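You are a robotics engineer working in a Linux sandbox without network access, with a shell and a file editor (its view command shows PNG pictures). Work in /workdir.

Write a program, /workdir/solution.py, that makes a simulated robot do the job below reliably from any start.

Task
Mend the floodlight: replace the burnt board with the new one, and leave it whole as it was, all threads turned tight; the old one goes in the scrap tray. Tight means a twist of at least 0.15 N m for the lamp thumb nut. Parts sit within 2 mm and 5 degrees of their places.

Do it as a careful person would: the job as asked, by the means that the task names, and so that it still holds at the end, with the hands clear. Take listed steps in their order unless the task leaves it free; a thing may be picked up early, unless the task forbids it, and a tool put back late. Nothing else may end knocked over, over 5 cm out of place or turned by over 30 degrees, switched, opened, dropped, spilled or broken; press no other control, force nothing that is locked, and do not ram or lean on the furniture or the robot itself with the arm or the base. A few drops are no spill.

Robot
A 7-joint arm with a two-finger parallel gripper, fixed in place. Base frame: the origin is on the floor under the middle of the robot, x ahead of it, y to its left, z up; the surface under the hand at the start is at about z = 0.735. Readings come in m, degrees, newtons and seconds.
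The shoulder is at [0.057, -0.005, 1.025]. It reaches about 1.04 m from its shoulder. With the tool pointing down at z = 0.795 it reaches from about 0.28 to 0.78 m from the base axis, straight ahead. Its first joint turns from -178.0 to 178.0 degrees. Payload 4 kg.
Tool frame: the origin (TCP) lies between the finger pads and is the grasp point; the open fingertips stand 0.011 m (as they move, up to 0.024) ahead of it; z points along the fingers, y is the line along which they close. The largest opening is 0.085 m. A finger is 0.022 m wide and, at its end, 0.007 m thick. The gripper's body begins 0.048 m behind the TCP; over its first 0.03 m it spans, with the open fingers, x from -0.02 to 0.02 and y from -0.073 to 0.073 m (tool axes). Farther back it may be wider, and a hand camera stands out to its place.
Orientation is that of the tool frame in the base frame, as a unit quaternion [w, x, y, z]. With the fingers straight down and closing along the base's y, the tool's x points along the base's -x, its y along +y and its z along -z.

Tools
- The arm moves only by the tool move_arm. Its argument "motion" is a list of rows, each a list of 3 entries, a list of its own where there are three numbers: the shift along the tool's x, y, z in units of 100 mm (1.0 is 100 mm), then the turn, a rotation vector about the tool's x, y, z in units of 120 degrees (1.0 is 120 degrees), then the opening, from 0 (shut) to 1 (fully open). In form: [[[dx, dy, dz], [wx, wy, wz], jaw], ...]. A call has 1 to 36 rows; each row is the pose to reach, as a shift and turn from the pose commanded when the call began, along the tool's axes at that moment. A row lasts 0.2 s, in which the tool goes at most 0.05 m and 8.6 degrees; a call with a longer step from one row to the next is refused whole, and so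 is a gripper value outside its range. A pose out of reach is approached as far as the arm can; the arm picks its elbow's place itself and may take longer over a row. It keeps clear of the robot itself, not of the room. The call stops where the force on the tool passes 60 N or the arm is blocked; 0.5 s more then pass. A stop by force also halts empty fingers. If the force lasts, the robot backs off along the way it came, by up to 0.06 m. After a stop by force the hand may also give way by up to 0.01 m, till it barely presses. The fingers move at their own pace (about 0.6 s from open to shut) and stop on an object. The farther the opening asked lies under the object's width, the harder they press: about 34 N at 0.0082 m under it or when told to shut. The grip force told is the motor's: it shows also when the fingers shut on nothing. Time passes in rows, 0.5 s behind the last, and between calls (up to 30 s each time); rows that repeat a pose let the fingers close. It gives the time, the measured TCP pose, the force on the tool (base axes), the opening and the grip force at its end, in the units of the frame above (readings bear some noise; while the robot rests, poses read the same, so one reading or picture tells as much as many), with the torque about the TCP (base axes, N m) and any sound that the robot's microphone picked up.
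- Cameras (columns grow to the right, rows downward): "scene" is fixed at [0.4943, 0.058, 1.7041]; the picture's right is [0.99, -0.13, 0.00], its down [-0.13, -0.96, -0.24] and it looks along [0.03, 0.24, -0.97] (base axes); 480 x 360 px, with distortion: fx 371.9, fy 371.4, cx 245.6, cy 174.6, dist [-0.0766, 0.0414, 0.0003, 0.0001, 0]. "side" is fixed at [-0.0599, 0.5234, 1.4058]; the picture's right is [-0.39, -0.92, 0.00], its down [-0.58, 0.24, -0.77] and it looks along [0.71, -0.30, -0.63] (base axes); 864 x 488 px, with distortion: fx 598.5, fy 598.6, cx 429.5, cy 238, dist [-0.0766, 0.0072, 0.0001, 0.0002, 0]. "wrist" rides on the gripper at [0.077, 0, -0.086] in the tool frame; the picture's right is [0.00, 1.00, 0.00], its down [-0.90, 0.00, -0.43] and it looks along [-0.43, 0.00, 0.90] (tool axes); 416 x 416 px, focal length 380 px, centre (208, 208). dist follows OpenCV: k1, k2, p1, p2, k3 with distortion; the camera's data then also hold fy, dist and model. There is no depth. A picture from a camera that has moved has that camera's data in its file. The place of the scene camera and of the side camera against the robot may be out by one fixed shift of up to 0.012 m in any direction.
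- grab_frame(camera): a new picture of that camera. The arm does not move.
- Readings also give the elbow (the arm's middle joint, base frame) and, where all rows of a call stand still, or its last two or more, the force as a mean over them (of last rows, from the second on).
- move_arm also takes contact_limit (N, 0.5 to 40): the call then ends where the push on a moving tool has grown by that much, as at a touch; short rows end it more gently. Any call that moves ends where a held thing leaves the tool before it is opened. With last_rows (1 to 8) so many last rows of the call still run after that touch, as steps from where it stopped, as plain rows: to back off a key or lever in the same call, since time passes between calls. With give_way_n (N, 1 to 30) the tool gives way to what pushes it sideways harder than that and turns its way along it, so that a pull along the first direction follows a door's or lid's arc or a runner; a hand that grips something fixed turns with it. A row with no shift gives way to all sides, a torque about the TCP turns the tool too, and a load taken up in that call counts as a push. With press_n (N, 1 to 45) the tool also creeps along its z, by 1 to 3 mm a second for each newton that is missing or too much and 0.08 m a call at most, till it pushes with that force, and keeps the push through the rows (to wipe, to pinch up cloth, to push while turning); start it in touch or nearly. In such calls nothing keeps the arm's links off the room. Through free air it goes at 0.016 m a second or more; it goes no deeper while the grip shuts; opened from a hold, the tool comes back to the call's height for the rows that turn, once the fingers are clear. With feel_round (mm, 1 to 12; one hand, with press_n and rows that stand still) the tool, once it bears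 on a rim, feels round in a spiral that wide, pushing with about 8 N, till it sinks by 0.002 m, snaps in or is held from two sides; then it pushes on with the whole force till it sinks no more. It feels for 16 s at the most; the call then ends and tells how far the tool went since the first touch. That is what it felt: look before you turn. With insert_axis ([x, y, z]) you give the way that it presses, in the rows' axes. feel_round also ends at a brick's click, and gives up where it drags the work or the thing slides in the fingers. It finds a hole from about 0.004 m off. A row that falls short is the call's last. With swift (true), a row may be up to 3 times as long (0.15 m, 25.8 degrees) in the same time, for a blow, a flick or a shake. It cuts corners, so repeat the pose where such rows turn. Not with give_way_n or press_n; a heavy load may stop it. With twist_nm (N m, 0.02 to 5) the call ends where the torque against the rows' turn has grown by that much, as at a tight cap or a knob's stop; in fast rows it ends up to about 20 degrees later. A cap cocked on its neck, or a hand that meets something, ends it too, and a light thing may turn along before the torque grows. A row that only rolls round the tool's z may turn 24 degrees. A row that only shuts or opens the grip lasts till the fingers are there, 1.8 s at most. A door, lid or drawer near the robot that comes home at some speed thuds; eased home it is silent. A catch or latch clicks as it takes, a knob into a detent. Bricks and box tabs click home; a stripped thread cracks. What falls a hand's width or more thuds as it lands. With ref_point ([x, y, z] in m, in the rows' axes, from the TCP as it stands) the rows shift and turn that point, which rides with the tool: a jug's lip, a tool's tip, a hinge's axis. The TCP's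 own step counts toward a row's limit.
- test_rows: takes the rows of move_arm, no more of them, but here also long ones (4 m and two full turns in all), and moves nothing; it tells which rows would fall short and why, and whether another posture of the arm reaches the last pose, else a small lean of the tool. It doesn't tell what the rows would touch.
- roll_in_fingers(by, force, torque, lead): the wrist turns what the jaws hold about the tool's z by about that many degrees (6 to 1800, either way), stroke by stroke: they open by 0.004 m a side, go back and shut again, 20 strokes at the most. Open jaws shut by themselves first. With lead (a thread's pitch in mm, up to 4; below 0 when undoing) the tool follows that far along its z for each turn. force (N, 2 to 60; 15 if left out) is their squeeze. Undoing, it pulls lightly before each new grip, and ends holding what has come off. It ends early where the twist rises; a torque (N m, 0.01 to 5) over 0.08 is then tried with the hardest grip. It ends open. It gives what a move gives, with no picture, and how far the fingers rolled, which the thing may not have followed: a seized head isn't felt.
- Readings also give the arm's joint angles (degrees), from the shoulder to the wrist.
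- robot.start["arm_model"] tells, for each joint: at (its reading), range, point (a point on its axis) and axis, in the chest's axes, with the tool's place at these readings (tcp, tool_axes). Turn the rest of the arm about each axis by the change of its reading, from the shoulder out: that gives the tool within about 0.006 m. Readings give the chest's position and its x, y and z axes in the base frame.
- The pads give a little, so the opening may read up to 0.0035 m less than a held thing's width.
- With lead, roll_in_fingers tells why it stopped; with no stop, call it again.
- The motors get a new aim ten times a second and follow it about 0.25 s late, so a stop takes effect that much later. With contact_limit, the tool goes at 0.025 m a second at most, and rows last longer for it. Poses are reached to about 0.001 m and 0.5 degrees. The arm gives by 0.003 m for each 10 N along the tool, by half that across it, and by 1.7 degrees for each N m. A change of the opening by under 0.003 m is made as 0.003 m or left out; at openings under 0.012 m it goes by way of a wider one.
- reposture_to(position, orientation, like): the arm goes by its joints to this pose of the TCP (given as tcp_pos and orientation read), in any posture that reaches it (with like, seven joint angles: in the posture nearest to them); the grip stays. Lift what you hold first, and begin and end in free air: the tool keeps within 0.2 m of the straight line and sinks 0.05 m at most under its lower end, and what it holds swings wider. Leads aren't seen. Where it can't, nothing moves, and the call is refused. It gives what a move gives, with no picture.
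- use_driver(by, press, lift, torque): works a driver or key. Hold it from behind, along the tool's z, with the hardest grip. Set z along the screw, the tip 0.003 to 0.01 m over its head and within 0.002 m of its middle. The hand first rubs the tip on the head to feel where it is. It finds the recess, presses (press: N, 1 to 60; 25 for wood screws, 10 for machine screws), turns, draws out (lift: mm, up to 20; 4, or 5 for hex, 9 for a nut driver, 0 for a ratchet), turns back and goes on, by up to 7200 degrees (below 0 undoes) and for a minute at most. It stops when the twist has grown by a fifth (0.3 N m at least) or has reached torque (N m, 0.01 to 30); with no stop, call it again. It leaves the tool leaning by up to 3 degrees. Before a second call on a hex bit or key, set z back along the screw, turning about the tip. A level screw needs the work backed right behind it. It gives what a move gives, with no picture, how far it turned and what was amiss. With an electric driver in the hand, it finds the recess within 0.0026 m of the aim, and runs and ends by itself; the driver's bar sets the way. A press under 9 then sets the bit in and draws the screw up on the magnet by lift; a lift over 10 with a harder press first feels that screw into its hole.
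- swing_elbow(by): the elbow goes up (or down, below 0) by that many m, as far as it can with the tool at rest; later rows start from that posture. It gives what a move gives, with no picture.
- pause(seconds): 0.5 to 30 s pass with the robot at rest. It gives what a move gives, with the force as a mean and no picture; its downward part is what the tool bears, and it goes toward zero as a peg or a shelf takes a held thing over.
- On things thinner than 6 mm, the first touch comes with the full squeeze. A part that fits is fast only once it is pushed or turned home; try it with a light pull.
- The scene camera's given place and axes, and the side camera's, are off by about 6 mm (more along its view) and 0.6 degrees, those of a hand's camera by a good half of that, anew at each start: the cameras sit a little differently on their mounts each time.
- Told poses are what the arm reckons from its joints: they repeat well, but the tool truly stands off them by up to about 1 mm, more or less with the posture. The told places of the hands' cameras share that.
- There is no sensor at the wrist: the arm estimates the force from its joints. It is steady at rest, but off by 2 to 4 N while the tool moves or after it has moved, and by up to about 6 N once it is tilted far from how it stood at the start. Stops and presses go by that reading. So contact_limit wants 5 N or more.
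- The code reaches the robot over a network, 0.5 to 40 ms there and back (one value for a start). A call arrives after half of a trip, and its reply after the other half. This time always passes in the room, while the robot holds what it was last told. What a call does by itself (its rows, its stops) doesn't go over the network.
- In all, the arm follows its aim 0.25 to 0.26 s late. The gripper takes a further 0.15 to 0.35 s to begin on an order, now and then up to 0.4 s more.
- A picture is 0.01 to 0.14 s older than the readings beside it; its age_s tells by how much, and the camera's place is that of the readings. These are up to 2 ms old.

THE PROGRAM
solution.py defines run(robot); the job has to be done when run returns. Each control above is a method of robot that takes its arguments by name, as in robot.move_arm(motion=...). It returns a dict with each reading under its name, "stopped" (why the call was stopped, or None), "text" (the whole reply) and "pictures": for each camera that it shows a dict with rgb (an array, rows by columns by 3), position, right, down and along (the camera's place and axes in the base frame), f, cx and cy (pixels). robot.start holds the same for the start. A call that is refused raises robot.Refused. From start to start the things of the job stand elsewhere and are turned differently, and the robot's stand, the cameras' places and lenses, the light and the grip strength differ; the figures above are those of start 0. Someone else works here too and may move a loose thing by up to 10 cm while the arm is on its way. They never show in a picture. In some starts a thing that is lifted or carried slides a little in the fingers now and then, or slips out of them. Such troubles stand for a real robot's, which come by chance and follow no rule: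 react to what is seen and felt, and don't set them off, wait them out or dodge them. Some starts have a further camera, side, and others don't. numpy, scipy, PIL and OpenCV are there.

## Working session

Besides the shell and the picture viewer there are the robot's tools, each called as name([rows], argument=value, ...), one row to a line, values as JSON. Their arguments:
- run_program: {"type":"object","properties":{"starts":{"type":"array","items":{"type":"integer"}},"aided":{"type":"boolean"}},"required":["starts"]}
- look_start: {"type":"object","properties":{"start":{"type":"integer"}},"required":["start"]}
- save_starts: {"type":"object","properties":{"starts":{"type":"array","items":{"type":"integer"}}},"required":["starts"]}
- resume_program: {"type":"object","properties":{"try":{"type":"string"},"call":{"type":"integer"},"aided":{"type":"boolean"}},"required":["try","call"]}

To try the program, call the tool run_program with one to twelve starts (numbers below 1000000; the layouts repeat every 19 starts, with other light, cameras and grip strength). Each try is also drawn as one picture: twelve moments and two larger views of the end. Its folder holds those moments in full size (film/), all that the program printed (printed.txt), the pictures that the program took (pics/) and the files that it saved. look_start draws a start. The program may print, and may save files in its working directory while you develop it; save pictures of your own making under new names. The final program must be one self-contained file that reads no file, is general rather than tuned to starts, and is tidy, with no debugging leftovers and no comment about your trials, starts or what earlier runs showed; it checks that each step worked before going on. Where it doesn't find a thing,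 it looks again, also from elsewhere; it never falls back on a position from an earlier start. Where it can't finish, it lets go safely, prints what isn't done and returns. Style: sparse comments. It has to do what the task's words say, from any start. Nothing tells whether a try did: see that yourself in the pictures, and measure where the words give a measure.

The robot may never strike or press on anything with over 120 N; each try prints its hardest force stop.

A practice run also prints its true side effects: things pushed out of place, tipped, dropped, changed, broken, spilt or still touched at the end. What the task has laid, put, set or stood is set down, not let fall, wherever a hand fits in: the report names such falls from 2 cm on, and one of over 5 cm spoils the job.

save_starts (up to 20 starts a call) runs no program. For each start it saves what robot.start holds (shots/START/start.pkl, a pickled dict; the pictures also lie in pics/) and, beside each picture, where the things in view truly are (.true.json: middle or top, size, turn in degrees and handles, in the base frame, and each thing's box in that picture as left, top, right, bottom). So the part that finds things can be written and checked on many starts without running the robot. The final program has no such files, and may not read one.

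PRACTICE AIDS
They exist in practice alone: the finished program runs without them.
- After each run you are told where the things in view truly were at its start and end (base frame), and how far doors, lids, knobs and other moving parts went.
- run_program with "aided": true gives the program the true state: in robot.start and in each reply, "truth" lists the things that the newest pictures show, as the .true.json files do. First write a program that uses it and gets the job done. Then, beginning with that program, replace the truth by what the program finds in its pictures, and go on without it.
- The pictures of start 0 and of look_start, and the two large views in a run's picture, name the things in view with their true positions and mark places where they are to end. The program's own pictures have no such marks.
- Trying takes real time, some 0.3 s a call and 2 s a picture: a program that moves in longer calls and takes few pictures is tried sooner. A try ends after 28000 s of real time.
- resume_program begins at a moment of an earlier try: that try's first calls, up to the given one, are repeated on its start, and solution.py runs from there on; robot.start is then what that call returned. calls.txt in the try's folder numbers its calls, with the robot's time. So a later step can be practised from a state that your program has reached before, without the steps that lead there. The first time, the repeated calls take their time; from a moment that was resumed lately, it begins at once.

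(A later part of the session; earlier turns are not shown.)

```bash
cd /workdir; cat build.py ed.py; ls dev; cat dev/*.py; cat dev/plan.json; ls runs | tail -30
```

```text
"""build.py final | dev [extra.py] [RUN CALL]"""
import sys,glob
src=''.join(open(f).read() for f in sorted(glob.glob('/workdir/src/*.py')))
a=sys.argv[1:]
if a[0]=='dev':
    extra=[x for x in a[1:] if x.endswith('.py')]; rest=[x for x in a[1:] if not x.endswith('.py')]
    for e in extra: src+='\n'+open(e).read()
    src+='\nREPLAY=%r\n'%((f'/workdir/runs/{rest[0]}*/log.pkl',int(rest[1])) if rest else None,)+open('/workdir/dev/wrap.py').read()
open('/workdir/solution.py','w').write(src)
import glob
def sub(a,b):
    hits=[f for f in glob.glob('/workdir/src/*.py') if a in open(f).read()]
    assert len(hits)==1,(a[:60],hits)
    s=open(hits[0]).read(); assert s.count(a)==1,(a[:60],s.count(a)); open(hits[0],'w').write(s.replace(a,b))
base.py
e1.py
e2.py
e3.py
e4.py
e5.py
flip.py
inject.py
only_survey.py
plan.json
torque.py
torque2.py
torque3.py
wrap.py
import numpy as np, cv2, pickle, time
from scipy.spatial.transform import Rotation as Rot
UP=np.array([0,0,1.0])
def quatR(q): return Rot.from_quat([q[1],q[2],q[3],q[0]]).as_matrix()
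def down(yaw_deg, lean=0.0):
    a=np.radians(yaw_deg); x=np.array([np.cos(a),np.sin(a),0]); z=np.array([0,0,-1.0])
    R=np.column_stack([x,np.cross(z,x),z])
    return R@Rot.from_rotvec([0,np.radians(lean),0]).as_matrix()
def tip(w): return np.sqrt(0.05715**2-(w/2-0.006)**2)-0.03285
class Arm:
    def __init__(s,robot):
        s.robot=robot; s.last=robot.start; s.jaw=1.0; s.log=[]; s.cp=s.p; s.cR=s.R
    def take(s,r,tag=''):
        s.last=r
        s.log.append((tag,{k:v for k,v in r.items()}))
        e=(s.p-s.cp)*1000; w=Rot.from_matrix(s.R@s.cR.T).as_rotvec(degrees=True)
        ex=[f'{k}={v}' for k,v in r.items() if k not in ('stopped','text','time','tcp_pos','orientation','contact_force','wrist_torque','grip_width','finger_force','joint angles','elbow',"joints allow a turn about the tool's z of",'chest position','chest axes','truth','pictures','mean force')]
        print(s.robot._n,tag,r.get('time'),r['tcp_pos'],'e',e.round(1),w.round(1),'F',r['contact_force'],'T',r['wrist_torque'],'w',r['grip_width'],r['finger_force'],'j',[int(j) for j in r['joint angles']],(r['stopped'] or '')[:70],*ex)
        return r
    @property
    def p(s): return np.array(s.last['tcp_pos'],float)
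    @property
    def R(s): return quatR(s.last['orientation'])
    def sync(s): s.cp,s.cR=s.p,s.R
    def rows(s,rows,tag='rows',**kw):
        r=s.robot.move_arm(motion=[[list(np.array(d)/0.1),list(np.array(w)/120),float(j)] for d,w,j in rows],**kw)
        d,w,s.jaw=rows[-1]
        p0=s.cp
        s.cp=s.cp+s.cR@np.array(d); s.cR=s.cR@Rot.from_rotvec(w,degrees=True).as_matrix()
        s.take(r,tag)
        if r['stopped']:
            u=s.cp-p0
            if 'row\'s line' in r['stopped'] and np.linalg.norm(u)>1e-4:
                u/=np.linalg.norm(u); s.cp=p0+u*((s.p-p0)@u)
            else: s.sync()
        return r
    def go(s,p=None,R=None,jaw=None,step=0.04,hold=0,tag='go',**kw):
        p0,R0=s.cp,s.cR
        p=p0 if p is None else np.array(p,float); R=R0 if R is None else R
        if jaw is not None: s.jaw=jaw
        d=R0.T@(p-p0); w=Rot.from_matrix(R0.T@R).as_rotvec(degrees=True)
        n=int(min(36-hold,max(1,np.ceil(np.linalg.norm(d)/step),np.ceil(np.linalg.norm(w)/8))))
        rows=[(d*k/n,w*k/n,s.jaw) for k in range(1,n+1)]
        rows+= [rows[-1]]*hold
        return s.rows(rows,tag,**kw)
    def grip(s,w,tag='grip'):
        return s.rows([(np.zeros(3),np.zeros(3),min(1,max(0,w/0.085)))],tag)
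    def roll(s,deg,tag='roll',rate=24,pre=[],**kw):
        n=int(np.ceil(abs(deg)/rate))
        return s.rows([(np.zeros(3),np.array([0,0,deg*k/n]),s.jaw) for k in range(1,n+1)],tag,**kw)
    def settle(s,p,tol=0.0005,n=4):
        p=np.array(p)
        for k in range(n):
            e=p-s.p
            if np.linalg.norm(e)<tol: break
            s.go(s.cp+0.7*e,hold=1,tag='settle')
    def pic(s,tag='pic',cam='wrist'):
        r=s.robot.grab_frame(camera=cam)
        s.log.append(('pic '+tag,dict(r,state={k:v for k,v in s.last.items() if k not in('pictures','truth')},n=s.robot._n)))
        print(s.robot._n,'pic',tag)
        s.seen=r
        return r
    def save(s,name='log.pkl'):
        pickle.dump(s.log,open(name,'wb'))
def truth(r,name):
    return [t for t in r['truth'] if t['name']==name]
def show(r,name):
    print('   TRUTH',name,[(t.get('centre'),t.get('yaw'),t.get('tilt')) for t in truth(r,name)])
def run(robot):
    a=Arm(robot)
    print(type(robot.start['truth']), dir(robot))
    L=np.array(truth(robot.start,'front frame')[0]['centre'])
    B=truth(robot.start,'new board')[0]
    t=time.time()
    r=a.go([L[0],L[1],0.95],down(135)); print(r['text']); print(r.keys()); print(time.time()-t)
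    r=a.pic(); print(r['text']); print(r.keys())
    a.go([L[0],L[1],0.89]); a.pic()
    a.go([L[0],L[1],0.86]); a.pic()
    a.go([L[0],L[1],0.90],down(225)); a.pic()
    a.go([L[0],L[1],0.86],down(225)); a.pic()
    a.go([L[0]+0.03,L[1]+0.03,0.88],down(225,-30)); a.pic()
    a.go([L[0],L[1],0.93],down(135)); a.pic()
    a.go([B['centre'][0],B['centre'][1],0.93],down(180+B['yaw'])); a.pic()
    a.go([B['centre'][0],B['centre'][1],0.80],down(180+B['yaw'])); a.pic()
    a.go([B['centre'][0],B['centre'][1],0.80],jaw=0,hold=4); a.pic()
    a.go([B['centre'][0],B['centre'][1],0.95],jaw=1); a.pic()
    a.save()
def run(robot):
    a=Arm(robot)
    L=np.array(truth(robot.start,'front frame')[0]['centre'])
    N=[np.array(t['centre']) for t in truth(robot.start,'lamp thumb nut')]
    def still(n=3,tag='still'):
        return a.take(robot.move_arm(motion=[[[0,0,0],[0,0,0],a.jaw]]*n),tag)
    P=L[:2]+np.array([-0.09,-0.09]); print('P',P)
    a.go([*P,0.90],down(135)); still(); still(); a.take(robot.pause(seconds=2),'pause')
    for jaw in (1,0.7,0.6,0.3,0):
        a.go([*P,0.775],down(135),jaw=jaw,hold=3); still()
        r=a.go([*P,0.735],contact_limit=8,tag='touch'); print(r['text']); still(); 
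        a.go(a.p+[0,0,0.003],tag='up3'); 
        a.go([*P,0.775],tag='up')
    # small steps
    for k in range(6):
        a.take(robot.move_arm(motion=[[[0.003,0,0],[0,0,0],0]]*2),'dx0.3')
    for k in range(6):
        a.take(robot.move_arm(motion=[[[-0.003,0,0],[0,0,0],0]]*2),'-dx0.3')
    a.go([*P,0.88],jaw=0.5)
    for n in N:
        a.go([n[0],n[1],0.88],down(135),jaw=0.5); a.pic()
        a.go([n[0],n[1],0.841],down(135),contact_limit=10); a.pic()
        for k in range(6):
            r=robot.roll_in_fingers(by=-720,force=30,torque=1.0,lead=-1.0); a.take(r,'roll'); print(r['text'].split('chest axes')[0][:200],'...',r['text'].split('chest axes')[1]); 
            r=a.pic(); print(truth(r,'lamp thumb nut'))
            if a.last['grip_width']<0.027: break
        a.jaw=0
        a.go(a.p+[0,0,0.03]); a.pic()
        Q=P+(n-L)[:2]*0.6
        a.go([*Q,a.p[2]]); a.go([*Q,0.775]); a.go([*Q,0.75],contact_limit=6); a.pic()
        a.go(jaw=0.5,hold=3); a.go([*Q,0.80]);a.pic(); a.go([*Q,0.88])
    a.go([L[0],L[1],0.88],down(135),jaw=1); a.pic()
    a.save()
PARTS=[('front frame',0.056,0.807,0.815,-0.002),('cover pane',0.050,0.801,0.807,0.0012),('reflector block',0.054,0.783,0.801,0.004),('spacer plate',0.048,0.776,0.783,0.0012),('burnt board',0.052,0.773,0.776,-0.003)]
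def run(robot):
    a=Arm(robot)
    try: job(robot,a)
    finally: a.save()
def job(robot,a):
    S=robot.start
    N=[np.array(t['centre']) for t in truth(S,'lamp thumb nut')]
    L=(N[0]+N[1])[:2]/2
    u=np.array([1,-1])/2**.5; v=np.array([1,1])/2**.5
    N=[L-0.05*u,L+0.05*u]
    B=truth(S,'new board')[0]; by=B['yaw']; B=np.array(B['centre'][:2])
    T=truth(S,'scrap tray')[0]
    rv=np.array([-np.sin(np.radians(by)),np.cos(np.radians(by))]); RK=B-0.105*rv
    a.go([*L,1.0],down(135)); a.pic('survey')
    a.go([*L,0.93],down(135),hold=2); a.pic('cal')
    a.go([*L,0.87],down(135),hold=2); a.pic('cal')
    a.roll(90); a.pic('cal')
    a.roll(90); a.pic('cal')
    a.go([*L,0.93],hold=2); a.pic('cal')
    a.roll(-90); a.pic('cal')
    a.roll(-90); a.pic('cal')
    a.go([*L,0.845],down(135),jaw=0.04/0.085,hold=2); a.go([*L,0.832],step=0.001,contact_limit=6,tag='touch'); a.pic('touch'); a.go([*L,0.87])
    spots=[L-0.09*v-0.035*u,L-0.09*v+0.035*u]
    for n,q in zip(N,spots):
        a.go([*n,0.87],down(135),jaw=0.035/0.085); a.pic('nut')
        j7=a.last['joint angles'][6]
        a.roll(j7+144)
        z=0.817+tip(0.0245)
        a.go([*n,z],step=0.01,hold=1); a.pic('nut')
        for k in range(12):
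            a.grip(0)
            if k==0:
                for i in range(4): a.roll(-3,rate=1,tag='break')
                a.roll(-12)
            a.go([*n,z+0.0025],tag='pull')
            a.roll(-288 if k else -264); show(a.pic('stroke'),'lamp thumb nut') if k>=6 or k==0 else 0
            z+=0.0008
            if k>=6:
                a.go([*n,z+0.005],tag='test')
                if a.p[2]>z+0.0035: break
                a.go([*n,z+0.001])
            a.grip(0.033)
            a.roll(288)
            a.go([*n,z])
        a.go([*n,0.865]); a.pic('nutheld')
        a.go([*q,0.865],down(135)); a.go([*q,0.768]); a.pic('nutheld'); a.go([*q,0.755],step=0.001,contact_limit=6)
        a.grip(0.035); a.go([*q,0.80]); show(a.pic('nutdown'),'lamp thumb nut'); a.go([*q,0.87])
    park={'front frame':(RK-0.108*rv,by,0.747),'cover pane':(RK-0.033*rv,by,0.747),'spacer plate':(RK+0.036*rv,by,0.747),'reflector block':(L-0.155*v,-45,0.735),'burnt board':(np.array(T['top'][:2]),T['yaw']+90,0.739)}
    for name,w,z0,z1,dz in PARTS:
        a.go([*L,0.87],down(135),jaw=(w+0.008)/0.085,hold=1); a.pic('lamp '+name)
        z=z0+dz+tip(w)
        a.go([*L,z+0.006],step=0.02); a.go([*L,z],step=0.002,hold=1,contact_limit=8); a.settle([*L,z]); a.pic('pre '+name)
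        a.grip(0); a.pic('gripped '+name)
        a.go([*L,0.832+z-z0],step=0.005); show(a.pic('held '+name),name)
        q,yaw,zs=park[name]
        yaw=135+(yaw-135+90)%180-90
        a.go([*q,a.cp[2]],down(yaw)); a.pic('held '+name)
        zz=zs+max(z-z0,tip(w)) if name=='burnt board' else zs+z-z0
        a.go([*q,zz+0.005],step=0.02); a.pic('held '+name); a.go([*q,zz-0.004],step=0.001,contact_limit=6)
        a.grip(w+0.007); a.go([*q,0.81]); show(a.pic('down '+name),name); a.go([*q,0.87]); a.pic('down '+name)
    a.go([*L,0.87],down(135),hold=1); a.pic('bare')
    a.roll(90); a.pic('bare'); a.roll(-90)
    park['new board']=(B,by,0.747)
    for name,w,z0,z1,dz in [('new board',0.052,0.773,0.776,-0.003)]+PARTS[3::-1]:
        q,yaw,zs=park[name]; yaw=135+(yaw-135+90)%180-90
        a.go([*q,0.86],down(yaw),jaw=(w+0.008)/0.085); a.pic('find '+name)
        a.go([*q,0.81],hold=1); t=truth(a.pic('find '+name),name)[0]
        q=t['centre'][:2]; yaw=135+(t['yaw']-135+90)%180-90
        z=zs+dz+tip(w)
        a.go([*q,z+0.008],down(yaw),step=0.02); a.go([*q,z],step=0.002,hold=1,contact_limit=8); a.settle([*q,z]); a.pic('pre '+name)
        a.grip(0); a.pic('gripped '+name)
        off=a.p[2]-zs
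        a.go([*q,0.832+off],step=0.02); a.pic('held '+name)
        a.go([*L,0.832+off],down(135),hold=1); r=a.pic('over '+name); show(r,name)
        t=truth(r,name)[0]; P=L+(a.p[:2]-np.array(t['centre'][:2]))@u*u
        a.go([*P,0.826+off],hold=1); a.settle([*P,0.826+off]); a.pic('hover '+name)
        r=a.go(a.cp-0.008*UP,step=0.0007,contact_limit=6,tag='insert'); show(a.pic('in '+name),name)
        if r['stopped']: return
        a.go([*a.cp[:2],z0+off+0.003],step=0.004,contact_limit=8,tag='slide')
        a.go([*a.cp[:2],z0+off-0.003],step=0.001,contact_limit=6,tag='seat')
        a.grip(w+0.008); a.go([*L,0.87],step=0.02); show(a.pic('seated '+name),name)
    a.pic('end')
def run(robot):
    a=Arm(robot)
    try: job(robot,a)
    finally: a.save()
def job(robot,a):
    L=np.array([0.5765,0.2935])
    u=np.array([1,-1])/2**.5; v=np.array([1,1])/2**.5
    N=[L-0.05*u,L+0.05*u]
    Q=[[0.4882,0.2546],[0.538,0.205]]
    for i,(n,q) in enumerate(zip(N,Q)):
        a.go([*q,0.87],down(135),jaw=0.037/0.085)
        a.go([*q,0.80],hold=1); a.pic('findnut')
        a.go([*q,0.7608],step=0.01,hold=1); a.pic('prenut'); a.grip(0); a.pic('nutheld')
        a.go([*q,0.86]); a.go([*n,0.87]); 
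        j=list(a.last['joint angles']); 
        R=a.cR@Rot.from_rotvec([0,0,-(140-j[6])],degrees=True).as_matrix(); j[6]=140
        qq=Rot.from_matrix(R).as_quat()
        r=robot.reposture_to(position=[*n,0.87],orientation=[qq[3],*qq[:3]],like=j); a.cp=np.array([*n,0.87]); a.cR=R; a.take(r,'repost')
        a.pic('nutheld')
        a.go([*n,0.853],step=0.01,hold=1); a.settle([*n,0.853]); show(a.pic('nuthover'),'lamp thumb nut')
        a.go(a.cp-0.012*UP,step=0.0007,contact_limit=6,tag='land'); show(a.pic('nutland'),'lamp thumb nut')
        z=a.p[2]
        if i==0:
            for k in range(10):
                a.go([*n,z-0.0018],tag='press')
                r=a.roll(288,twist_nm=0.5); 
                if k<3 or k>6: show(a.pic('stroke'),'lamp thumb nut')
                z=a.p[2]
                if r['stopped']: break
                if k==0:
                    a.go([*n,z+0.004],tag='test'); a.go([*n,z],tag='test')
                a.grip(0.033); a.roll(-288); a.go([*n,z]); a.grip(0.0215 if k>4 else 0)
                if k==6: break
            for k in range(30):
                r=a.roll(12,rate=3,tag='creep'); 
                if k%4==0: show(a.pic('stroke'),'lamp thumb nut')
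                if k==20: a.grip(0.033); a.roll(-288); a.grip(0.0215)
                if r['wrist_torque'][2]>0.7: break
            show(a.pic('stroke'),'lamp thumb nut')
            r=robot.roll_in_fingers(by=200,force=20,torque=0.3,lead=1.0); a.take(r,'RIF'); a.sync(); print(r['text']); show(a.pic('stroke'),'lamp thumb nut')
        else:
            for k in range(7):
                a.go([*n,z-0.0018],tag='press')
                r=a.roll(288,twist_nm=0.5); 
                z=a.p[2]
                a.grip(0.033); a.roll(-288); a.go([*n,z]); a.grip(0)
                if r['stopped']: break
            show(a.pic('stroke'),'lamp thumb nut')
            r=robot.roll_in_fingers(by=720,force=20,torque=0.3,lead=1.0); a.take(r,'RIF'); a.sync(); print(r['text']); show(a.pic('stroke'),'lamp thumb nut')
            r=robot.roll_in_fingers(by=30,force=20,torque=0.4,lead=1.0); a.take(r,'RIF'); a.sync(); print(r['text']); show(a.pic('stroke'),'lamp thumb nut')
        a.grip(0.035); a.go(a.cp+0.03*UP)
def run(robot):
    a=Arm(robot)
    try: job(robot,a)
    finally: a.save()
def job(robot,a):
    L=np.array([0.5765,0.2935])
    u=np.array([1,-1])/2**.5; v=np.array([1,1])/2**.5
    N=[L-0.05*u,L+0.05*u]
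    def tr(): 
        t=truth(a.pic('x'),'lamp thumb nut'); print('   ',[(x['centre'],x['yaw'],x['tilt']) for x in t]); return t
    def still(): a.take(robot.pause(seconds=0.5),'pause')
    a.grip(0.033); a.roll(-60); a.grip(0); tr()
    for k in range(14):
        a.roll(4,rate=2,tag='tight'); 
        if k%2: tr()
    a.grip(0.035); a.go(a.cp+0.03*UP)
    a.go([0.538,0.205,0.87],down(135),jaw=0.037/0.085); a.go([0.538,0.205,0.82],hold=1); t=tr()
    q=[x for x in t if x['centre'][2]<0.8][0]['centre'][:2]
    a.go([*q,0.80],hold=1); t=tr(); q=[x for x in t if x['centre'][2]<0.8][0]['centre'][:2]
    a.go([*q,0.7608],step=0.01,hold=1); a.grip(0); a.go([*q,0.86]); n=N[1]; a.go([*n,0.86],hold=1)
    for off in (0.0,0.001,0.0015,0.002,0.003):
        for d in (u,v):
            P=n+off*d
            a.go([*P,0.853],step=0.01,hold=1); 
            a.go(a.cp-0.012*UP,step=0.0007,contact_limit=6,tag='land %g'%off); print('   off',((a.p[:2]-n)*1000).round(1)); tr()
            a.go([*P,0.856],step=0.01)
            if off==0: break
    P=n+0.003*v
    a.go([*P,0.8505],step=0.01,hold=1)
    r=a.rows([(np.zeros(3),np.zeros(3),0)]*5,tag='feel',press_n=8,feel_round=4); print(r['text']); a.sync(); tr()
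    a.roll(90); tr(); a.go(a.cp+0.005*UP); tr()
# ======== flip experiment
def _qt(self, middle, yaw, xz, leans, rise):
    arm=self.arm
    grip=Pose([xz[0]*MM,0,fingertip(NUT.width)+xz[1]*MM]).inv()
    start,end=(downward(middle,yaw).nudged([0,0,0,0,np.radians(l),0])@grip for l in leans)
    end=end.moved(UP*rise)
    self.travel(start.moved(UP*25*MM),NUT_OPENING)
    print('left',arm.feel_to(start.p[2],8,4*MM))
    self.eye.look()
    arm.grip(0)
    arm.go(start.moved(UP*25*MM)); arm.go(end.moved(UP*15*MM))
    self.eye.look()
    print('left',arm.feel_to(end.p[2]-2*MM,6,8*MM))
    arm.grip(NUT_OPENING)
    self.eye.look()
    self.rise()
def run(robot):
    import vt
    J=Repair(robot); T=vt.Try('014_start59'); arm=J.arm
    J.lamp=T.lamp; J.table=T.lamp.p[2]-FRAME_TOP; J.eye.error=T.err; J.eye.cast=T.cast
    robot.n=robot.upto; robot.log+=robot.replay[1:robot.upto+1]
    arm.reply=robot.replay[robot.upto-1][2]; arm.aim=arm.tool
    p=np.array([.3141,.2445,J.table+4.75*MM]); yaw=J.lamp.yaw+180
    _qt(J,p,yaw,(3,-1.4),(-20,60),8.1*MM)
    for h,a in ((TRAVEL,0),(70*MM,0),(TRAVEL,90),(OVERVIEW,130)): J.look_at(p,h,yaw+a)
    J.travel(downward(p+UP*60*MM,yaw),NUT_OPENING); J.eye.look()
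    _qt(J,p+UP*7.45*MM,yaw,(-4,-4),(-30,60),-2.95*MM)
    J.look_at(p,TRAVEL,yaw)
import sys; sys.path.insert(0,'/workdir')
# ======== fault injection (development only)
import os as _os, re as _re, json as _json
_start=int(_re.search(r'start(\d+)',_os.getcwd())[1])
# step number -> [kind, mm]; steps: 1,2 nuts off; 3 frame 4 pane 5 reflector 6 spacer 7 burnt; 8 board 9 spacer 10 reflector 11 pane 12 frame; 13,14 nuts on
_PLAN={int(k):v for k,v in _json.load(open('/workdir/dev/plan.json')).get(str(_start),{}).items()}
_S={'step':0,'origin':None}
_arm_run=Arm.run
def _inj_run(self,rows,**o):
    f=_PLAN.get(_S['step'])
    if self.load and f and f[0] in ('up','far','left'):
        if _S['origin'] is None: _S['origin']=self.load.seat if _S['step']<8 else self.load.pose
        org=_S['origin']
        def val(p):
            q=p@self.load.hold
            if f[0]=='left': return -gap_xy(q,self.load.seat)
            return q.p[2]-org.p[2] if f[0]=='up' else gap_xy(q,org)
        lim=f[1]*MM*(-1 if f[0]=='left' else 1)
        prev=self.aim
        for i,(p,j) in enumerate(rows):
            if val(p)>lim:
                t=np.clip((lim-val(prev))/(val(p)-val(prev)+1e-9),0,1)
                mid=Pose(prev.p+t*(p.p-prev.p),p.R); del _PLAN[_S['step']]
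                print('INJECT',_S['step'],f)
                _arm_run(self,rows[:i]+[(mid,j)]*2)
                return _arm_run(self,[(mid,self.load.shape.width+5*MM)])
            prev=p
    return _arm_run(self,rows,**o)
Arm.run=_inj_run
_steps=Repair.steps
def _push(self,part,y,dx=0):
    arm=self.arm; loc=self.lamp.inv().of(part.pose.p); half=part.shape.width/2
    print('INJECT push',part.shape.name,loc.round(3))
    def at(yy): return downward(self.lamp.of([loc[0]+dx*MM,yy,-FRAME_TOP+3*MM+fingertip(0)]),self.lamp.yaw-90)
    self.travel(at(loc[1]+half+20*MM),0); arm.run(arm.path(arm.aim,at(y*MM+half+11*MM),4*MM)); arm.go(arm.aim.moved(self.lamp.R[:,1]*5*MM)); self.rise()
def _inj_steps(self):
    for i,(n,s) in enumerate(_steps(self)):
        _S['step'],_S['origin']=i,None
        f=_PLAN.get(i)
        if f and f[0]=='push': _push(self,{10:self.covers[1],13:self.nuts[0],14:self.nuts[1]}[i],*f[1:])
        if f and f[0]=='stop': return
        yield n,s
Repair.steps=_inj_steps
def _steps(self):
    def s():
        self.find_lamp(); views=self.measure_lamp()
        for x,y in ((0.2,0.0),(0.2,-0.06),(-0.19,0)):
            self.look_at(self.lamp.of([x,y,-FRAME_TOP]),OVERVIEW,self.lamp.yaw)
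    yield 'survey',s
Repair.steps=_steps
def _probe(J,robot,nut):
    arm=J.arm
    def yaws():
        r=robot.robot.grab_frame(camera='wrist')
        tr=r['truth']; tr=tr['things'] if isinstance(tr,dict) else tr
        return [(t['yaw'],t['centre']) for t in tr if 'nut' in t['name']]
    J.over_stud(nut,0,NUT_OPENING)
    arm.feel_to(J.nut_grasp(nut,0,0).p[2],8,4*MM)
    base=arm.aim
    for jaw in (NUT_OPENING,0):
        arm.run([(base,arm.jaw)]*2); arm.grip(jaw); arm.run([(base,jaw)]*4)
        out=[]
        for a in [0,1,2,3,4,6,8,10,8,6,4,2,0,-2,-4,-6,-9,-12,-16,-20,-28,-36,-48,-60,-80,-100]:
            arm.run([(base@level((0,0,0),a),jaw)]*4)
            out.append((a,arm.reply['wrist_torque'][2]))
            if jaw==0 and a in (0,10,-6,-20,-60,-100): print('true',a,yaws(),round(arm.tool.yaw,1))
        print('jaw',jaw,out)
        arm.grip(NUT_OPENING); arm.run(arm.rolling(arm.aim,100,NUT_OPENING))
    J.rise()
_run0=run
def run(robot):
    import vt
    J=Repair(robot); T=vt.Try(REPLAY[0].split('/')[3].rstrip('*')); arm=J.arm
    J.lamp=T.lamp; J.table=T.lamp.p[2]-FRAME_TOP; J.eye.error=T.err; J.eye.cast=T.cast
    robot.n=robot.upto; robot.log+=robot.replay[1:robot.upto+1]
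    k=robot.upto
    while robot.replay[k][0]=='grab_frame': k-=1
    arm.reply=robot.replay[k][2]; arm.aim=arm.tool; arm.jaw=arm.opening
    seats = [J.lamp.nudged([x, 0, NUT.height, 0, 0, 0]) for x in (STUD_OFFSET, -STUD_OFFSET)]
    for s in seats: _probe(J,robot,Part(NUT,s,s,2*MM))
import sys; sys.path.insert(0,'/workdir')
def _probe(J,robot,nut):
    arm=J.arm
    def yaws():
        r=robot.robot.grab_frame(camera='wrist')
        tr=r['truth']; tr=tr['things'] if isinstance(tr,dict) else tr
        return [(t['yaw'],t['centre']) for t in tr if 'nut' in t['name']]
    J.over_stud(nut,0,NUT_OPENING)
    arm.feel_to(J.nut_grasp(nut,0,0).p[2],8,4*MM)
    base=arm.aim
    arm.grip(0); arm.run(arm.rolling(arm.aim,-90,0)+arm.rolling(arm.aim,-90,0)[-1:]); print('loose',yaws())
    arm.grip(NUT_OPENING); arm.run(arm.rolling(arm.aim,90,NUT_OPENING))
    for tq in (0.05,0.1,0.15,0.2,0.25,0.3,0.4,0.6):
        ok=arm.tighten(200,tq); print('tq',tq,ok,yaws(),arm.reply['stopped'],arm.reply['fingers rolled'])
        arm.go(base)
    J.rise()
_run0=run
def run(robot):
    import vt
    J=Repair(robot); T=vt.Try(REPLAY[0].split('/')[3].rstrip('*')); arm=J.arm
    J.lamp=T.lamp; J.table=T.lamp.p[2]-FRAME_TOP; J.eye.error=T.err; J.eye.cast=T.cast
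    robot.n=robot.upto; robot.log+=robot.replay[1:robot.upto+1]
    k=robot.upto
    while robot.replay[k][0]=='grab_frame': k-=1
    arm.reply=robot.replay[k][2]; arm.aim=arm.tool; arm.jaw=arm.opening
    seats = [J.lamp.nudged([x, 0, NUT.height, 0, 0, 0]) for x in (STUD_OFFSET, -STUD_OFFSET)]
    for s in seats: _probe(J,robot,Part(NUT,s,s,2*MM))
import sys; sys.path.insert(0,'/workdir')
def _probe(J,robot,nut):
    arm=J.arm
    def yaws():
        r=robot.robot.grab_frame(camera='wrist')
        tr=r['truth']; tr=tr['things'] if isinstance(tr,dict) else tr
        return [(t['yaw'],t['centre']) for t in tr if 'nut' in t['name']]
    J.over_stud(nut,0,NUT_OPENING)
    arm.feel_to(J.nut_grasp(nut,0,0).p[2],8,4*MM)
    base=arm.aim
    arm.grip(0); arm.run(arm.rolling(arm.aim,-90,0)+arm.rolling(arm.aim,-90,0)[-1:]); print('loose',yaws())
    arm.grip(NUT_OPENING); arm.run(arm.rolling(arm.aim,90,NUT_OPENING))
    for tq in (0.05,0.1,0.15,0.2,0.3,0.4):
        ok=arm.tighten(200,tq); print('tq',tq,ok,yaws(),arm.reply['stopped'],arm.reply['fingers rolled'])
        arm.go(base)
    J.rise()
_run0=run
def run(robot):
    import vt
    J=Repair(robot); T=vt.Try(REPLAY[0].split('/')[3].rstrip('*')); arm=J.arm
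    J.lamp=T.lamp; J.table=T.lamp.p[2]-FRAME_TOP; J.eye.error=T.err; J.eye.cast=T.cast
    robot.n=robot.upto; robot.log+=robot.replay[1:robot.upto+1]
    k=robot.upto
    while robot.replay[k][0]=='grab_frame': k-=1
    arm.reply=robot.replay[k][2]; arm.aim=arm.tool; arm.jaw=arm.opening
    seats = [J.lamp.nudged([x, 0, NUT.height, 0, 0, 0]) for x in (STUD_OFFSET, -STUD_OFFSET)]
    def yaws():
        r=robot.robot.grab_frame(camera='wrist')
        tr=r['truth']; tr=tr['things'] if isinstance(tr,dict) else tr
        return [(t['yaw'],t['centre'],t['foot_top_z']) for t in tr if 'nut' in t['name']]
    _probe(J,robot,Part(NUT,seats[0],seats[0],2*MM))
    nut=Part(NUT,seats[1],seats[1],2*MM)
    J.unscrew(nut); print('off',yaws()); J.screw_on(nut); print('on again',yaws())
import sys; sys.path.insert(0,'/workdir')

# ======== development logging (not part of the final program)
import pickle as _pickle, time as _time, traceback as _tb, sys as _sys, glob as _glob
np.set_printoptions(suppress=True, linewidth=200)
import builtins as _b
_txt=None if globals().get('OFFLINE') else open('log.txt','w')
def print(*a):
    line=' '.join(str(x) for x in a)
    if _txt: _txt.write(line+'\n'); _txt.flush()
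    if not _txt or not (line[0] in ' 0123456789' or line.startswith('done')): _b.print(LOG.n,line)
def _ps(p): return f'{(p.p*1000).round(1)} y{p.yaw:.1f} t{p.tilt:.1f}'
def _fs(s): return f'{_ps(s.pose)} e{s.edges:.2f} c{s.colour:.2f} v{s.share_in_view:.2f}'
def _where():
    names=[f.name for f in _tb.extract_stack() if f.name not in ('<module>','_run_code','_run_module_as_main','main','run','call','<lambda>','_where','wrapped','<genexpr>','<listcomp>','_run','carry','steps','look','_inj_run','sweep','straight_to','_check_hold')]
    return '>'.join(names[-3:])
class _Log:
    def __init__(s, robot, replay=None, upto=0):
        s.robot=robot; s.Refused=robot.Refused; s.replay=replay; s.upto=upto; s.n=0; s.views=[]
        s.start=replay[0][2] if replay else robot.start
        s.log=[('start',{},s.start,'')]
    def __getattr__(s,name):
        def call(**kw):
            s.n+=1; w=_where()
            if s.replay and s.n<=s.upto:
                if s.replay[s.n][0]!=name: raise RuntimeError(f'replay diverges at {s.n}: {name} vs {s.replay[s.n][0]} {w}')
                r=s.replay[s.n][2]
            else:
                try: r=getattr(s.robot,name)(**kw)
                except s.Refused as e:
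                    print(s.n,'REFUSED',name,e,kw); s.n-=1; raise
            s.log.append((name,kw,r,w))
            if name=='grab_frame': print(s.n,'PIC',w)
            else:
                ex={k:v for k,v in r.items() if k not in ('stopped','text','time','tcp_pos','orientation','contact_force','wrist_torque','grip_width','finger_force','joint angles','elbow',"joints allow a turn about the tool's z of",'chest position','chest axes','truth','pictures','mean force') and not k.startswith('stopped in')}
                print(s.n,w,f"t{r.get('time')}",(np.array(r['tcp_pos'])*1000).round(1),'F',r['contact_force'],f"w{r['grip_width']*1000:.1f}/{r['finger_force']:.0f}",'j',*[int(j) for j in r['joint angles']],('| '+r['stopped'].replace("the force on the tool changed by as much as was asked; the commanded pose now lies on the row's line, as far along as the tool got",'CONTACT')) if r['stopped'] else '',ex or '')
            if name=='grab_frame' and r.get('truth') is not None:
                s.truth=r['truth']
            return r
        return call
_depth=[0]
def _trace(name,show):
    f=globals()[name]
    def wrapped(*a,**k):
        _depth[0]+=1; t=_time.process_time()
        try: out=f(*a,**k)
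        finally: _depth[0]-=1
        if not _depth[0]: show(a,out,_time.process_time()-t)
        return out
    globals()[name]=wrapped
FITS=[]
_last=[None,0]
def _showfit(a,o,t):
    if globals().get('OFFLINE'): FITS.append((LOG.n,a[0],a[1],o))
    key=(LOG.n,a[1].name); _last[1]=_last[1]+1 if _last[0]==key else 0; _last[0]=key
    if _last[1]<4: print('      fit',a[1].name,_fs(o))
def _showdet(a,o,t):
    if o and globals().get('OFFLINE'): FITS.append((LOG.n,a[0],a[1],o[0]))
    print(f'      detect {a[1].name} {t:.1f}s',' | '.join(_fs(s) for s in o[:2]))
_trace('fit',_showfit); _trace('detect',_showdet)
_trace('calibrate',lambda a,o,t:print('      calibrate',(o[0][:3]*1000).round(2),np.degrees(o[0][3:]).round(2),_ps(o[1]),f'res {o[2]:.2f}'))
_ch=Repair.check_hold
def _check_hold(self,part,*a,**k):
    b=part.hold; v=_ch(self,part,*a,**k); h=part.hold
    print('      HOLD',(h.p*1000).round(2),Rotation.from_matrix(h.R@FINGERS_DOWN).as_rotvec(degrees=True).round(1),'was',(b.p*1000).round(2),Rotation.from_matrix(b.R@FINGERS_DOWN).as_rotvec(degrees=True).round(1)); return v
Repair.check_hold=_check_hold
_run=run
def run(robot):
    global LOG
    replay=_pickle.load(open(_glob.glob(REPLAY[0])[0],'rb')) if REPLAY else None
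    LOG=_Log(robot,replay,REPLAY[1] if REPLAY else 0)
    try: _run(LOG)
    except Exception: print(_tb.format_exc())
    finally:
        if not globals().get('OFFLINE'): _pickle.dump(LOG.log,open('log.pkl','wb'))
{"59":{"13":["left",60],"14":["up",45]}}
023_start108
023_start109
023_start110
023_start111
023_start59
024_start112
024_start113
024_start114
024_start115
024_start116
024_start117
025_start118
025_start119
025_start120
025_start121
025_start122
025_start123
026_start118
027_start118
027_start124
027_start125
027_start126
027_start127
027_start128
033_start242
033_start265
033_start277
033_start283
033_start286
033_start290
```

```bash
cd /workdir; cat vt.py; cat t39.py; grep -n "scrap" runs/033_start290/log.txt | head -30; tail -40 runs/033_start290/log.txt | cut -c1-260
```

```text
import pickle,glob,sys,time
exec(''.join(open(f).read() for f in sorted(glob.glob('/workdir/src/*.py'))))
np.set_printoptions(suppress=True,linewidth=160)
def quatR(q): return Rotation.from_quat([q[1],q[2],q[3],q[0]]).as_matrix()
def load(run):
    log=pickle.load(open(glob.glob(f'runs/{run}*')[0]+'/log.pkl','rb'))
    return {r['n']:dict(r,tag=t[4:]) for t,r in log if t.startswith('pic')}
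MOUNT=Pose([0.07717,0.00002,-0.08532],Rotation.from_euler('xyz',[-25.46,-0.02,89.91],degrees=True).as_matrix())
def mk(r,corr=np.zeros(6),margin=3,cast=np.array([0.972,1.012,1.016])):
    v=View(r['pictures']['wrist'],cast); v.camera=v.told.nudged(corr); v.tool=v.told@MOUNT.inv()
    hide_fingers(v,v.tool,r['state']['grip_width'],margin); return v
class Run:
    """views of a logged try of the real program"""
    def __init__(s,name):
        s.log=pickle.load(open(sorted(glob.glob(f"/workdir/runs/{name}*"))[0]+'/log.pkl','rb')); st=s.log[0][2]
        s.mount=Pose(st['tcp_pos'],quatR(st['orientation'])).inv()@View(st['pictures']['wrist']).told
        s.pics=[n for n,l in enumerate(s.log) if l[0]=='grab_frame' and 'wrist' in l[2]['pictures']]
        s.cast=View(s.log[s.pics[0]][2]['pictures']['wrist']).cast; s.err=None
    def view(s,n):
        v=View(s.log[n][2]['pictures']['wrist'],s.cast); v.tool=v.told@s.mount.inv()
        if s.err is not None: v.camera=v.told.nudged(s.err)
        k=n
        while s.log[k][0]=='grab_frame': k-=1
        hide_fingers(v,v.tool,s.log[k][2]['grip_width'],10 if s.err is None else 3); return v
    def calibrate(s,z=0.815):
        s.err=None
        s.cal=[n for n in s.pics if 'measure_lamp' in s.log[n][3]]
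        g=detect(s.view(s.cal[0]),LAMP,[z],freedom(z=5))[0].pose.at_height(z)
        if abs(wrap(g.yaw-135))>90: g=g@level((0,0,0),180)
        s.err,s.lamp,s.res=calibrate([s.view(n) for n in s.cal],g); return s
def draw(v,items,sc=2,txt=''):
    im=cv2.resize(np.clip(v.image*(0.6+0.4*v.clear[...,None])+(1-v.clear[...,None])*np.array([0,0,60]),0,255).astype('u1')[:,:,::-1],None,fx=sc,fy=sc,interpolation=cv2.INTER_CUBIC)
    for sh,pose in items:
        e=measure_edges(v,sh,pose,3)
        if not len(e.points): continue
        for q,o,w in zip(v.project(pose.of(e.points)),e.offsets,e.weights):
            cv2.circle(im,tuple(np.round((q+.5)*sc-.5).astype(int).tolist()),1 if sc>1 else 0,(0,255,0) if abs(o)<1.1 and w>.5 else (0,0,255),-1)
    cv2.putText(im,txt,(3,14),0,0.5,(0,255,255),1)
    return im
def sheet(ims,nc,f='v/m.png'):
    h=max(i.shape[0] for i in ims); w=max(i.shape[1] for i in ims)
    ims=[cv2.copyMakeBorder(i,0,h-i.shape[0],0,w-i.shape[1],0) for i in ims]
    while len(ims)%nc: ims.append(ims[0]*0)
    cv2.imwrite(f,np.vstack([np.hstack(ims[i:i+nc]) for i in range(0,len(ims),nc)]))
def fs(s): return f'{(s.pose.p*1000).round(2)} yaw {s.pose.yaw:.2f} tilt {s.pose.tilt:.1f} e{s.edges:.2f} c{s.colour:.2f} v{s.share_in_view:.2f}'
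import re
class Try(Run):
    """a logged try with its calibration taken from log.txt"""
    def __init__(s,name):
        super().__init__(name); s.dir=sorted(glob.glob(f"/workdir/runs/{name}*"))[0]; s.txt=open(s.dir+'/log.txt').read()
        c=[l for l in s.txt.split('\n') if 'calibrate' in l][-1]; x=[float(t) for t in re.findall(r'-?\d+\.?\d*',c)]
        s.err=np.array([*np.array(x[:3])*MM,*np.radians(x[3:6])]); s.lamp=level(np.array(x[6:9])*MM,x[9])
    def fits(s,n):
        out=[]; on=False
        for l in s.txt.split('\n'):
            m=re.match(r'(\d+) ',l)
            if m: on=int(m[1])==n
            elif on and ('fit' in l or 'detect' in l):
                m=re.match(r' *(?:fit|detect) (\D+?) (?:[\d.]+s )?\[(.*?)\] y(\S+)',l)
                if m: out.append((SH[m[1]],level(np.array(m[2].split(),float)*MM,float(m[3]))))
        return out
SH={v.name:v for v in list(globals().values()) if isinstance(v,Shape)}
import pickle,numpy as np
np.set_printoptions(suppress=True,linewidth=200)
R=pickle.load(open('tray2.pkl','rb'))
A=np.array([r[3:] for r in R],float)
held,vis,et,err,dy,e,c,sh,t=A.T
ok=err<999; right=(err<6)&(np.abs(dy)<4)
for lo,hi in((0,.08),(0.08,.2),(.2,.3),(.3,.4),(.4,.5),(.5,.7),(.7,1.01)):
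    m=(vis>=lo)&(vis<hi)
    print(lo,hi,m.sum(),'found',ok[m].sum(),'wrong',(ok&~right)[m].sum(),'held',held[m].sum(),(ok*held)[m].sum())
print('err',np.percentile(err[ok],[50,95,99,100]).round(1),'t',t.mean())
for r,o,g in zip(R,ok,right):
    if o and not g: print('WRONG',r[0],r[1],r[2][-25:],np.round(r[3:],2))
for r,o,v in zip(R,ok,vis):
    if not o and v>0.5: print('MISS',r[0],r[1],r[2][-25:],np.round(r[3:],2))
31:      fit scrap tray [528.9 213.5 758.3] y28.1 t0.0 e1.00 c1.00 v1.00
255:174 PIC scrap>over>check_hold
258:      fit scrap tray [528.9 213.5 758.3] y28.2 t0.0 e0.34 c1.00 v0.34
262:      fit scrap tray [533.2 215.2 758.3] y28.2 t0.0 e1.00 c1.00 v0.35
274:Not done, from this step on: lay the burnt board in the scrap tray (the arm can't get where it has to).
      fit burnt board [398.9 400.  776.4] y134.6 t4.7 e0.54 c1.00 v1.00
      fit burnt board [399.2 399.4 776. ] y134.7 t0.6 e0.82 c1.00 v1.00
167 pick_up>go t413.0 [399.9 399.4 809.2] F [1.0, -0.4, -1.0] w61.4/0 j 47 43 -3 88 2 47 83  
168 pick_up>feel_to t415.3 [399.5 399.4 785.4] F [2.0, 0.2, 0.2] w61.4/0 j 47 46 -3 89 2 44 83  
169 PIC pick_up
      fit burnt board [399.1 399.5 775.8] y134.7 t0.2 e0.70 c1.00 v0.96
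170 pick_up>grip t417.0 [399.5 399.4 785.6] F [1.7, 0.6, 0.5] w51.8/28 j 47 46 -3 89 3 45 83  
171 pick_up>lift>feel_to t421.1 [399.4 399.4 869.3] F [0.9, 0.4, -1.1] w51.8/28 j 47 38 -2 85 1 56 84  
172 over>travel>go t423.2 [473.5 292.6 868.7] F [0.5, -0.1, -1.0] w51.8/28 j 42 36 12 89 -8 54 46  
173 over>travel>go t425.1 [528.9 212.8 869.5] F [0.7, -0.1, -1.4] w51.8/28 j 39 38 24 88 -17 57 18  
174 PIC scrap>over>check_hold
      fit burnt board [529.9 213.1 859.6] y28.2 t0.4 e0.72 c1.00 v0.89
      HOLD [0.19 0.09 9.39] [0.2 0.2 0.3] was [0.33 0.   9.79] [ 0.2 -0.1  0.2]
      fit scrap tray [528.9 213.5 758.3] y28.2 t0.0 e0.34 c1.00 v0.34
175 look_at>travel>go t426.8 [465.7 229.3 933.3] F [1.6, -0.2, -0.9] w51.8/28 j 41 27 17 93 -9 60 44  
176 look_at>travel>go t428.3 [416.1 241.7 984.2] F [0.6, -0.1, -2.1] w51.8/27 j 41 20 9 93 -3 66 64  
177 PIC find_tray>looks_around>look_at
      fit scrap tray [533.2 215.2 758.3] y28.2 t0.0 e1.00 c1.00 v0.35
178 look_at>travel>go t430.6 [508.9 162.4 984.1] F [0.6, -0.6, -1.0] w51.8/28 j 35 26 23 85 -11 70 32  
179 look_at>travel>go t432.3 [563.9 114.7 984.1] F [1.4, -0.4, -2.0] w51.8/27 j 30 32 30 77 -16 74 10 | stopped in row 6: the force on the tool passed its limit at 60 N (the readings are from after the stop); the commanded pose is now the measured one {'stops 
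180 look_at>travel>go t433.2 [570.1 114.8 981.7] F [-8.8, 9.9, -5.3] w51.8/28 j 32 33 32 77 -15 73 5  {'stops so far': '1, the hardest at 60 N'}
181 look_at>travel>go t434.1 [570.4 114.9 981.6] F [-17.1, 19.2, -9.6] w51.8/28 j 32 33 32 77 -15 72 5  {'stops so far': '1, the hardest at 60 N'}
182 look_at>travel>go t435.1 [569.5 115.  982.2] F [-19.9, 20.3, -15.6] w51.8/28 j 32 33 32 77 -15 73 5  {'stops so far': '1, the hardest at 60 N'}
183 look_at>travel>go t436.0 [569.2 114.6 982.6] F [-20.2, 19.3, -17.2] w51.8/28 j 32 33 32 77 -15 73 5  {'stops so far': '1, the hardest at 60 N'}
184 look_at>travel>go t436.9 [570.8 114.8 984.5] F [-20.0, 19.7, -18.0] w51.8/28 j 32 32 32 77 -15 73 5  {'stops so far': '1, the hardest at 60 N'}
185 travel>go>untwist t438.8 [571.7 114.5 984.4] F [-6.2, 9.1, -2.5] w51.8/28 j 18 30 7 76 0 71 -6  {'stops so far': '1, the hardest at 60 N'}
186 look_at>travel>go t439.7 [570.8 115.  984.8] F [-15.0, 20.3, -2.6] w51.8/28 j 17 30 6 76 -1 71 -5  {'stops so far': '1, the hardest at 60 N'}
187 look_at>travel>go t440.6 [570.9 115.  984.7] F [-22.5, 29.5, -5.3] w51.8/28 j 18 30 7 76 -1 71 -5  {'stops so far': '1, the hardest at 60 N'}
188 look_at>travel>go t441.6 [568.  115.7 986.3] F [-25.0, 38.6, -2.9] w51.8/28 j 17 31 7 75 -2 73 -5  {'stops so far': '1, the hardest at 60 N'}
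Not done, from this step on: lay the burnt board in the scrap tray (the arm can't get where it has to).
189 set_down>travel>go t442.6 [570.2 123.1 981.9] F [-2.9, 4.7, 2.4] w51.8/27 j 16 29 5 78 -3 68 -2 | stopped in row 3: the force on the tool passed its limit at 60 N (the readings are from after the stop); the commanded pose is now the measured one {'stops so
190 set_down>travel>go t443.2 [571.8 122.3 982.7] F [1.0, -1.1, -1.6] w51.8/28 j 16 30 5 77 -3 69 -3 | stopped in row 1: the force on the tool passed its limit at 60 N (the readings are from after the stop); the commanded pose is now the measured one {'stops s
191 set_down>travel>go t445.4 [527.5 213.7 869. ] F [1.1, 0.3, -0.9] w51.8/28 j 24 37 0 87 0 54 3  {'stops so far': '3, the hardest at 60 N'}
192 set_down>travel>feel_to t449.1 [528.1 213.7 794.9] F [1.6, 0.4, -1.1] w51.8/28 j 24 44 0 91 1 44 3  {'stops so far': '3, the hardest at 60 N'}
193 withdraw>set_down>feel_to t453.0 [528.6 213.7 759. ] F [0.5, 0.5, -0.6] w51.8/28 j 24 47 0 91 1 40 3 | stopped in row 15: CONTACT {'stops so far': '3, the hardest at 60 N'}
194 withdraw>set_down>feel_to t454.8 [528.5 213.6 759. ] F [-0.1, -0.1, -0.8] w51.8/27 j 24 47 0 91 1 40 3 | stopped in row 6: CONTACT {'stops so far': '3, the hardest at 60 N'}
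195 set_down>release>grip t455.9 [528.5 213.6 759. ] F [0.1, 0.1, -1.4] w60.2/0 j 24 47 0 91 1 40 3  {'stops so far': '3, the hardest at 60 N'}
196 release>rise>go t457.3 [527.9 214.5 869.3] F [1.6, -0.1, -0.8] w60.2/0 j 23 37 -1 87 1 55 3  {'stops so far': '3, the hardest at 60 N'}
197 withdraw>grip t458.4 [527.4 213.5 869.3] F [0.6, 0.8, -2.1] w67.8/0 j 23 37 -1 87 1 55 3  {'stops so far': '3, the hardest at 60 N'}
198 withdraw>go t459.7 [527.2 213.6 984.6] F [0.6, 0.2, -1.1] w67.8/0 j 23 30 -1 76 0 72 3  {'stops so far': '3, the hardest at 60 N'}
```

```bash
cd /workdir; cat t38.py | head -50; cat range.py
```

```text
from vt import *
from t34 import truth
from multiprocessing import Pool
import os
cv2.setNumThreads(1)
def held_mask(T,n,v):
    k=n
    while T.log[k][0]=='grab_frame': k-=1
    w=T.log[k][2]['grip_width']; f=T.log[k][2]['finger_force']
    if f>5 and 0.045<w<0.058:
        v.hide((v.tool@Pose([0,0,0.010],FINGERS_DOWN)).of(BURNT_BOARD.corners(2*MM))); return True
    return False
def job(name):
    out=[]
    try: T=Try(name)
    except Exception as e: return out
    tr,_=truth(int(name.split('start')[1])); z=T.lamp.p[2]-0.056; tr=tr.at_height(z)
    for n in T.pics:
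        w=T.log[n][3]
        if not any(k in w for k in ('lamp_views','find_lamp','survey','find_tray','looks_around','scrap')): continue
        v=T.view(n); held=held_mask(T,n,v)
        if 'in_tray' in w or ('find_tray' in w and n>150 and not held): v.hide(tr.at_height(z-0.017).of(BURNT_BOARD.corners()),1)
        v.hide(T.lamp.of(box_corners((-62, 62), (-28, 28), (-76, 8)) * MM))
        t=time.process_time()
        p=detect_tray(v,z,T.lamp.p); t=time.process_time()-t
        j=judge(v,TRAY,tr); jt=fit(v,TRAY,tr,freedom(xy=3,yaw=2))
        if p:
            s=judge(v,TRAY,p)
            out.append((name,n,w,held,j.share_in_view,jt.edges,gap_xy(p,tr)/MM,wrap(p.yaw-tr.yaw,180),s.edges,s.colour,s.share_in_view,t))
        else: out.append((name,n,w,held,j.share_in_view,jt.edges,999,0,0,0,0,t))
    return out
if __name__=='__main__':
    names=[os.path.basename(os.path.dirname(f)) for f in sorted(glob.glob('runs/*/log.txt')) if os.path.basename(os.path.dirname(f))[:3]>='010' and '013_start53' not in f]
    with Pool(min(6,os.cpu_count())) as p: R=[r for o in p.map(job,names,1) for r in o]
    pickle.dump(R,open('tray2.pkl','wb')); print(len(names),len(R))
from vt import *
import collections
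D=collections.defaultdict(list)
u=np.array([1,-1,0])/2**.5; w=np.array([1,1,0])/2**.5
for pre in sys.argv[1:]:
  for d in sorted(glob.glob(f'runs/{pre}*')):
    try: L=pickle.load(open(d+'/log.pkl','rb')); c=[l for l in open(d+'/log.txt') if 'calibrate' in l]; x=[float(t) for t in re.findall(r'-?\d+\.?\d*',c[-1])]
    except Exception: continue
    lamp=np.array(x[6:9])/1000
    for n,l in enumerate(L):
        r=l[2]
        if l[0]=='grab_frame': continue
        t=Pose(r['tcp_pos'],quatR(r['orientation'])); k=next((s for s in ('look_at','find_lamp','lamp_views','untwist') if s in l[3]),'start' if n==0 else 'other')
        cam=t.of([0.077,0,-0.086]); D[k].append(((t.p-lamp)@u,(cam-lamp)@u,(t.p-lamp)@w,(cam-lamp)@w,t.p[2],d[5:8]+d[14:],n))
for k,v in D.items():
    print(k,len(v))
    for i,nm in enumerate(('tcp u','cam u','tcp v','cam v')):
        o=sorted(v,key=lambda x:-x[i]); top=[]; 
        for x in o:
            if x[5] not in [y[5] for y in top]: top.append(x)
            if len(top)==5: break
        print('  ',nm,'min %.2f'%o[-1][i],'max',*[f'{x[i]:.3f}(z{x[4]:.2f})@{x[5]}:{x[6]}' for x in top])
```

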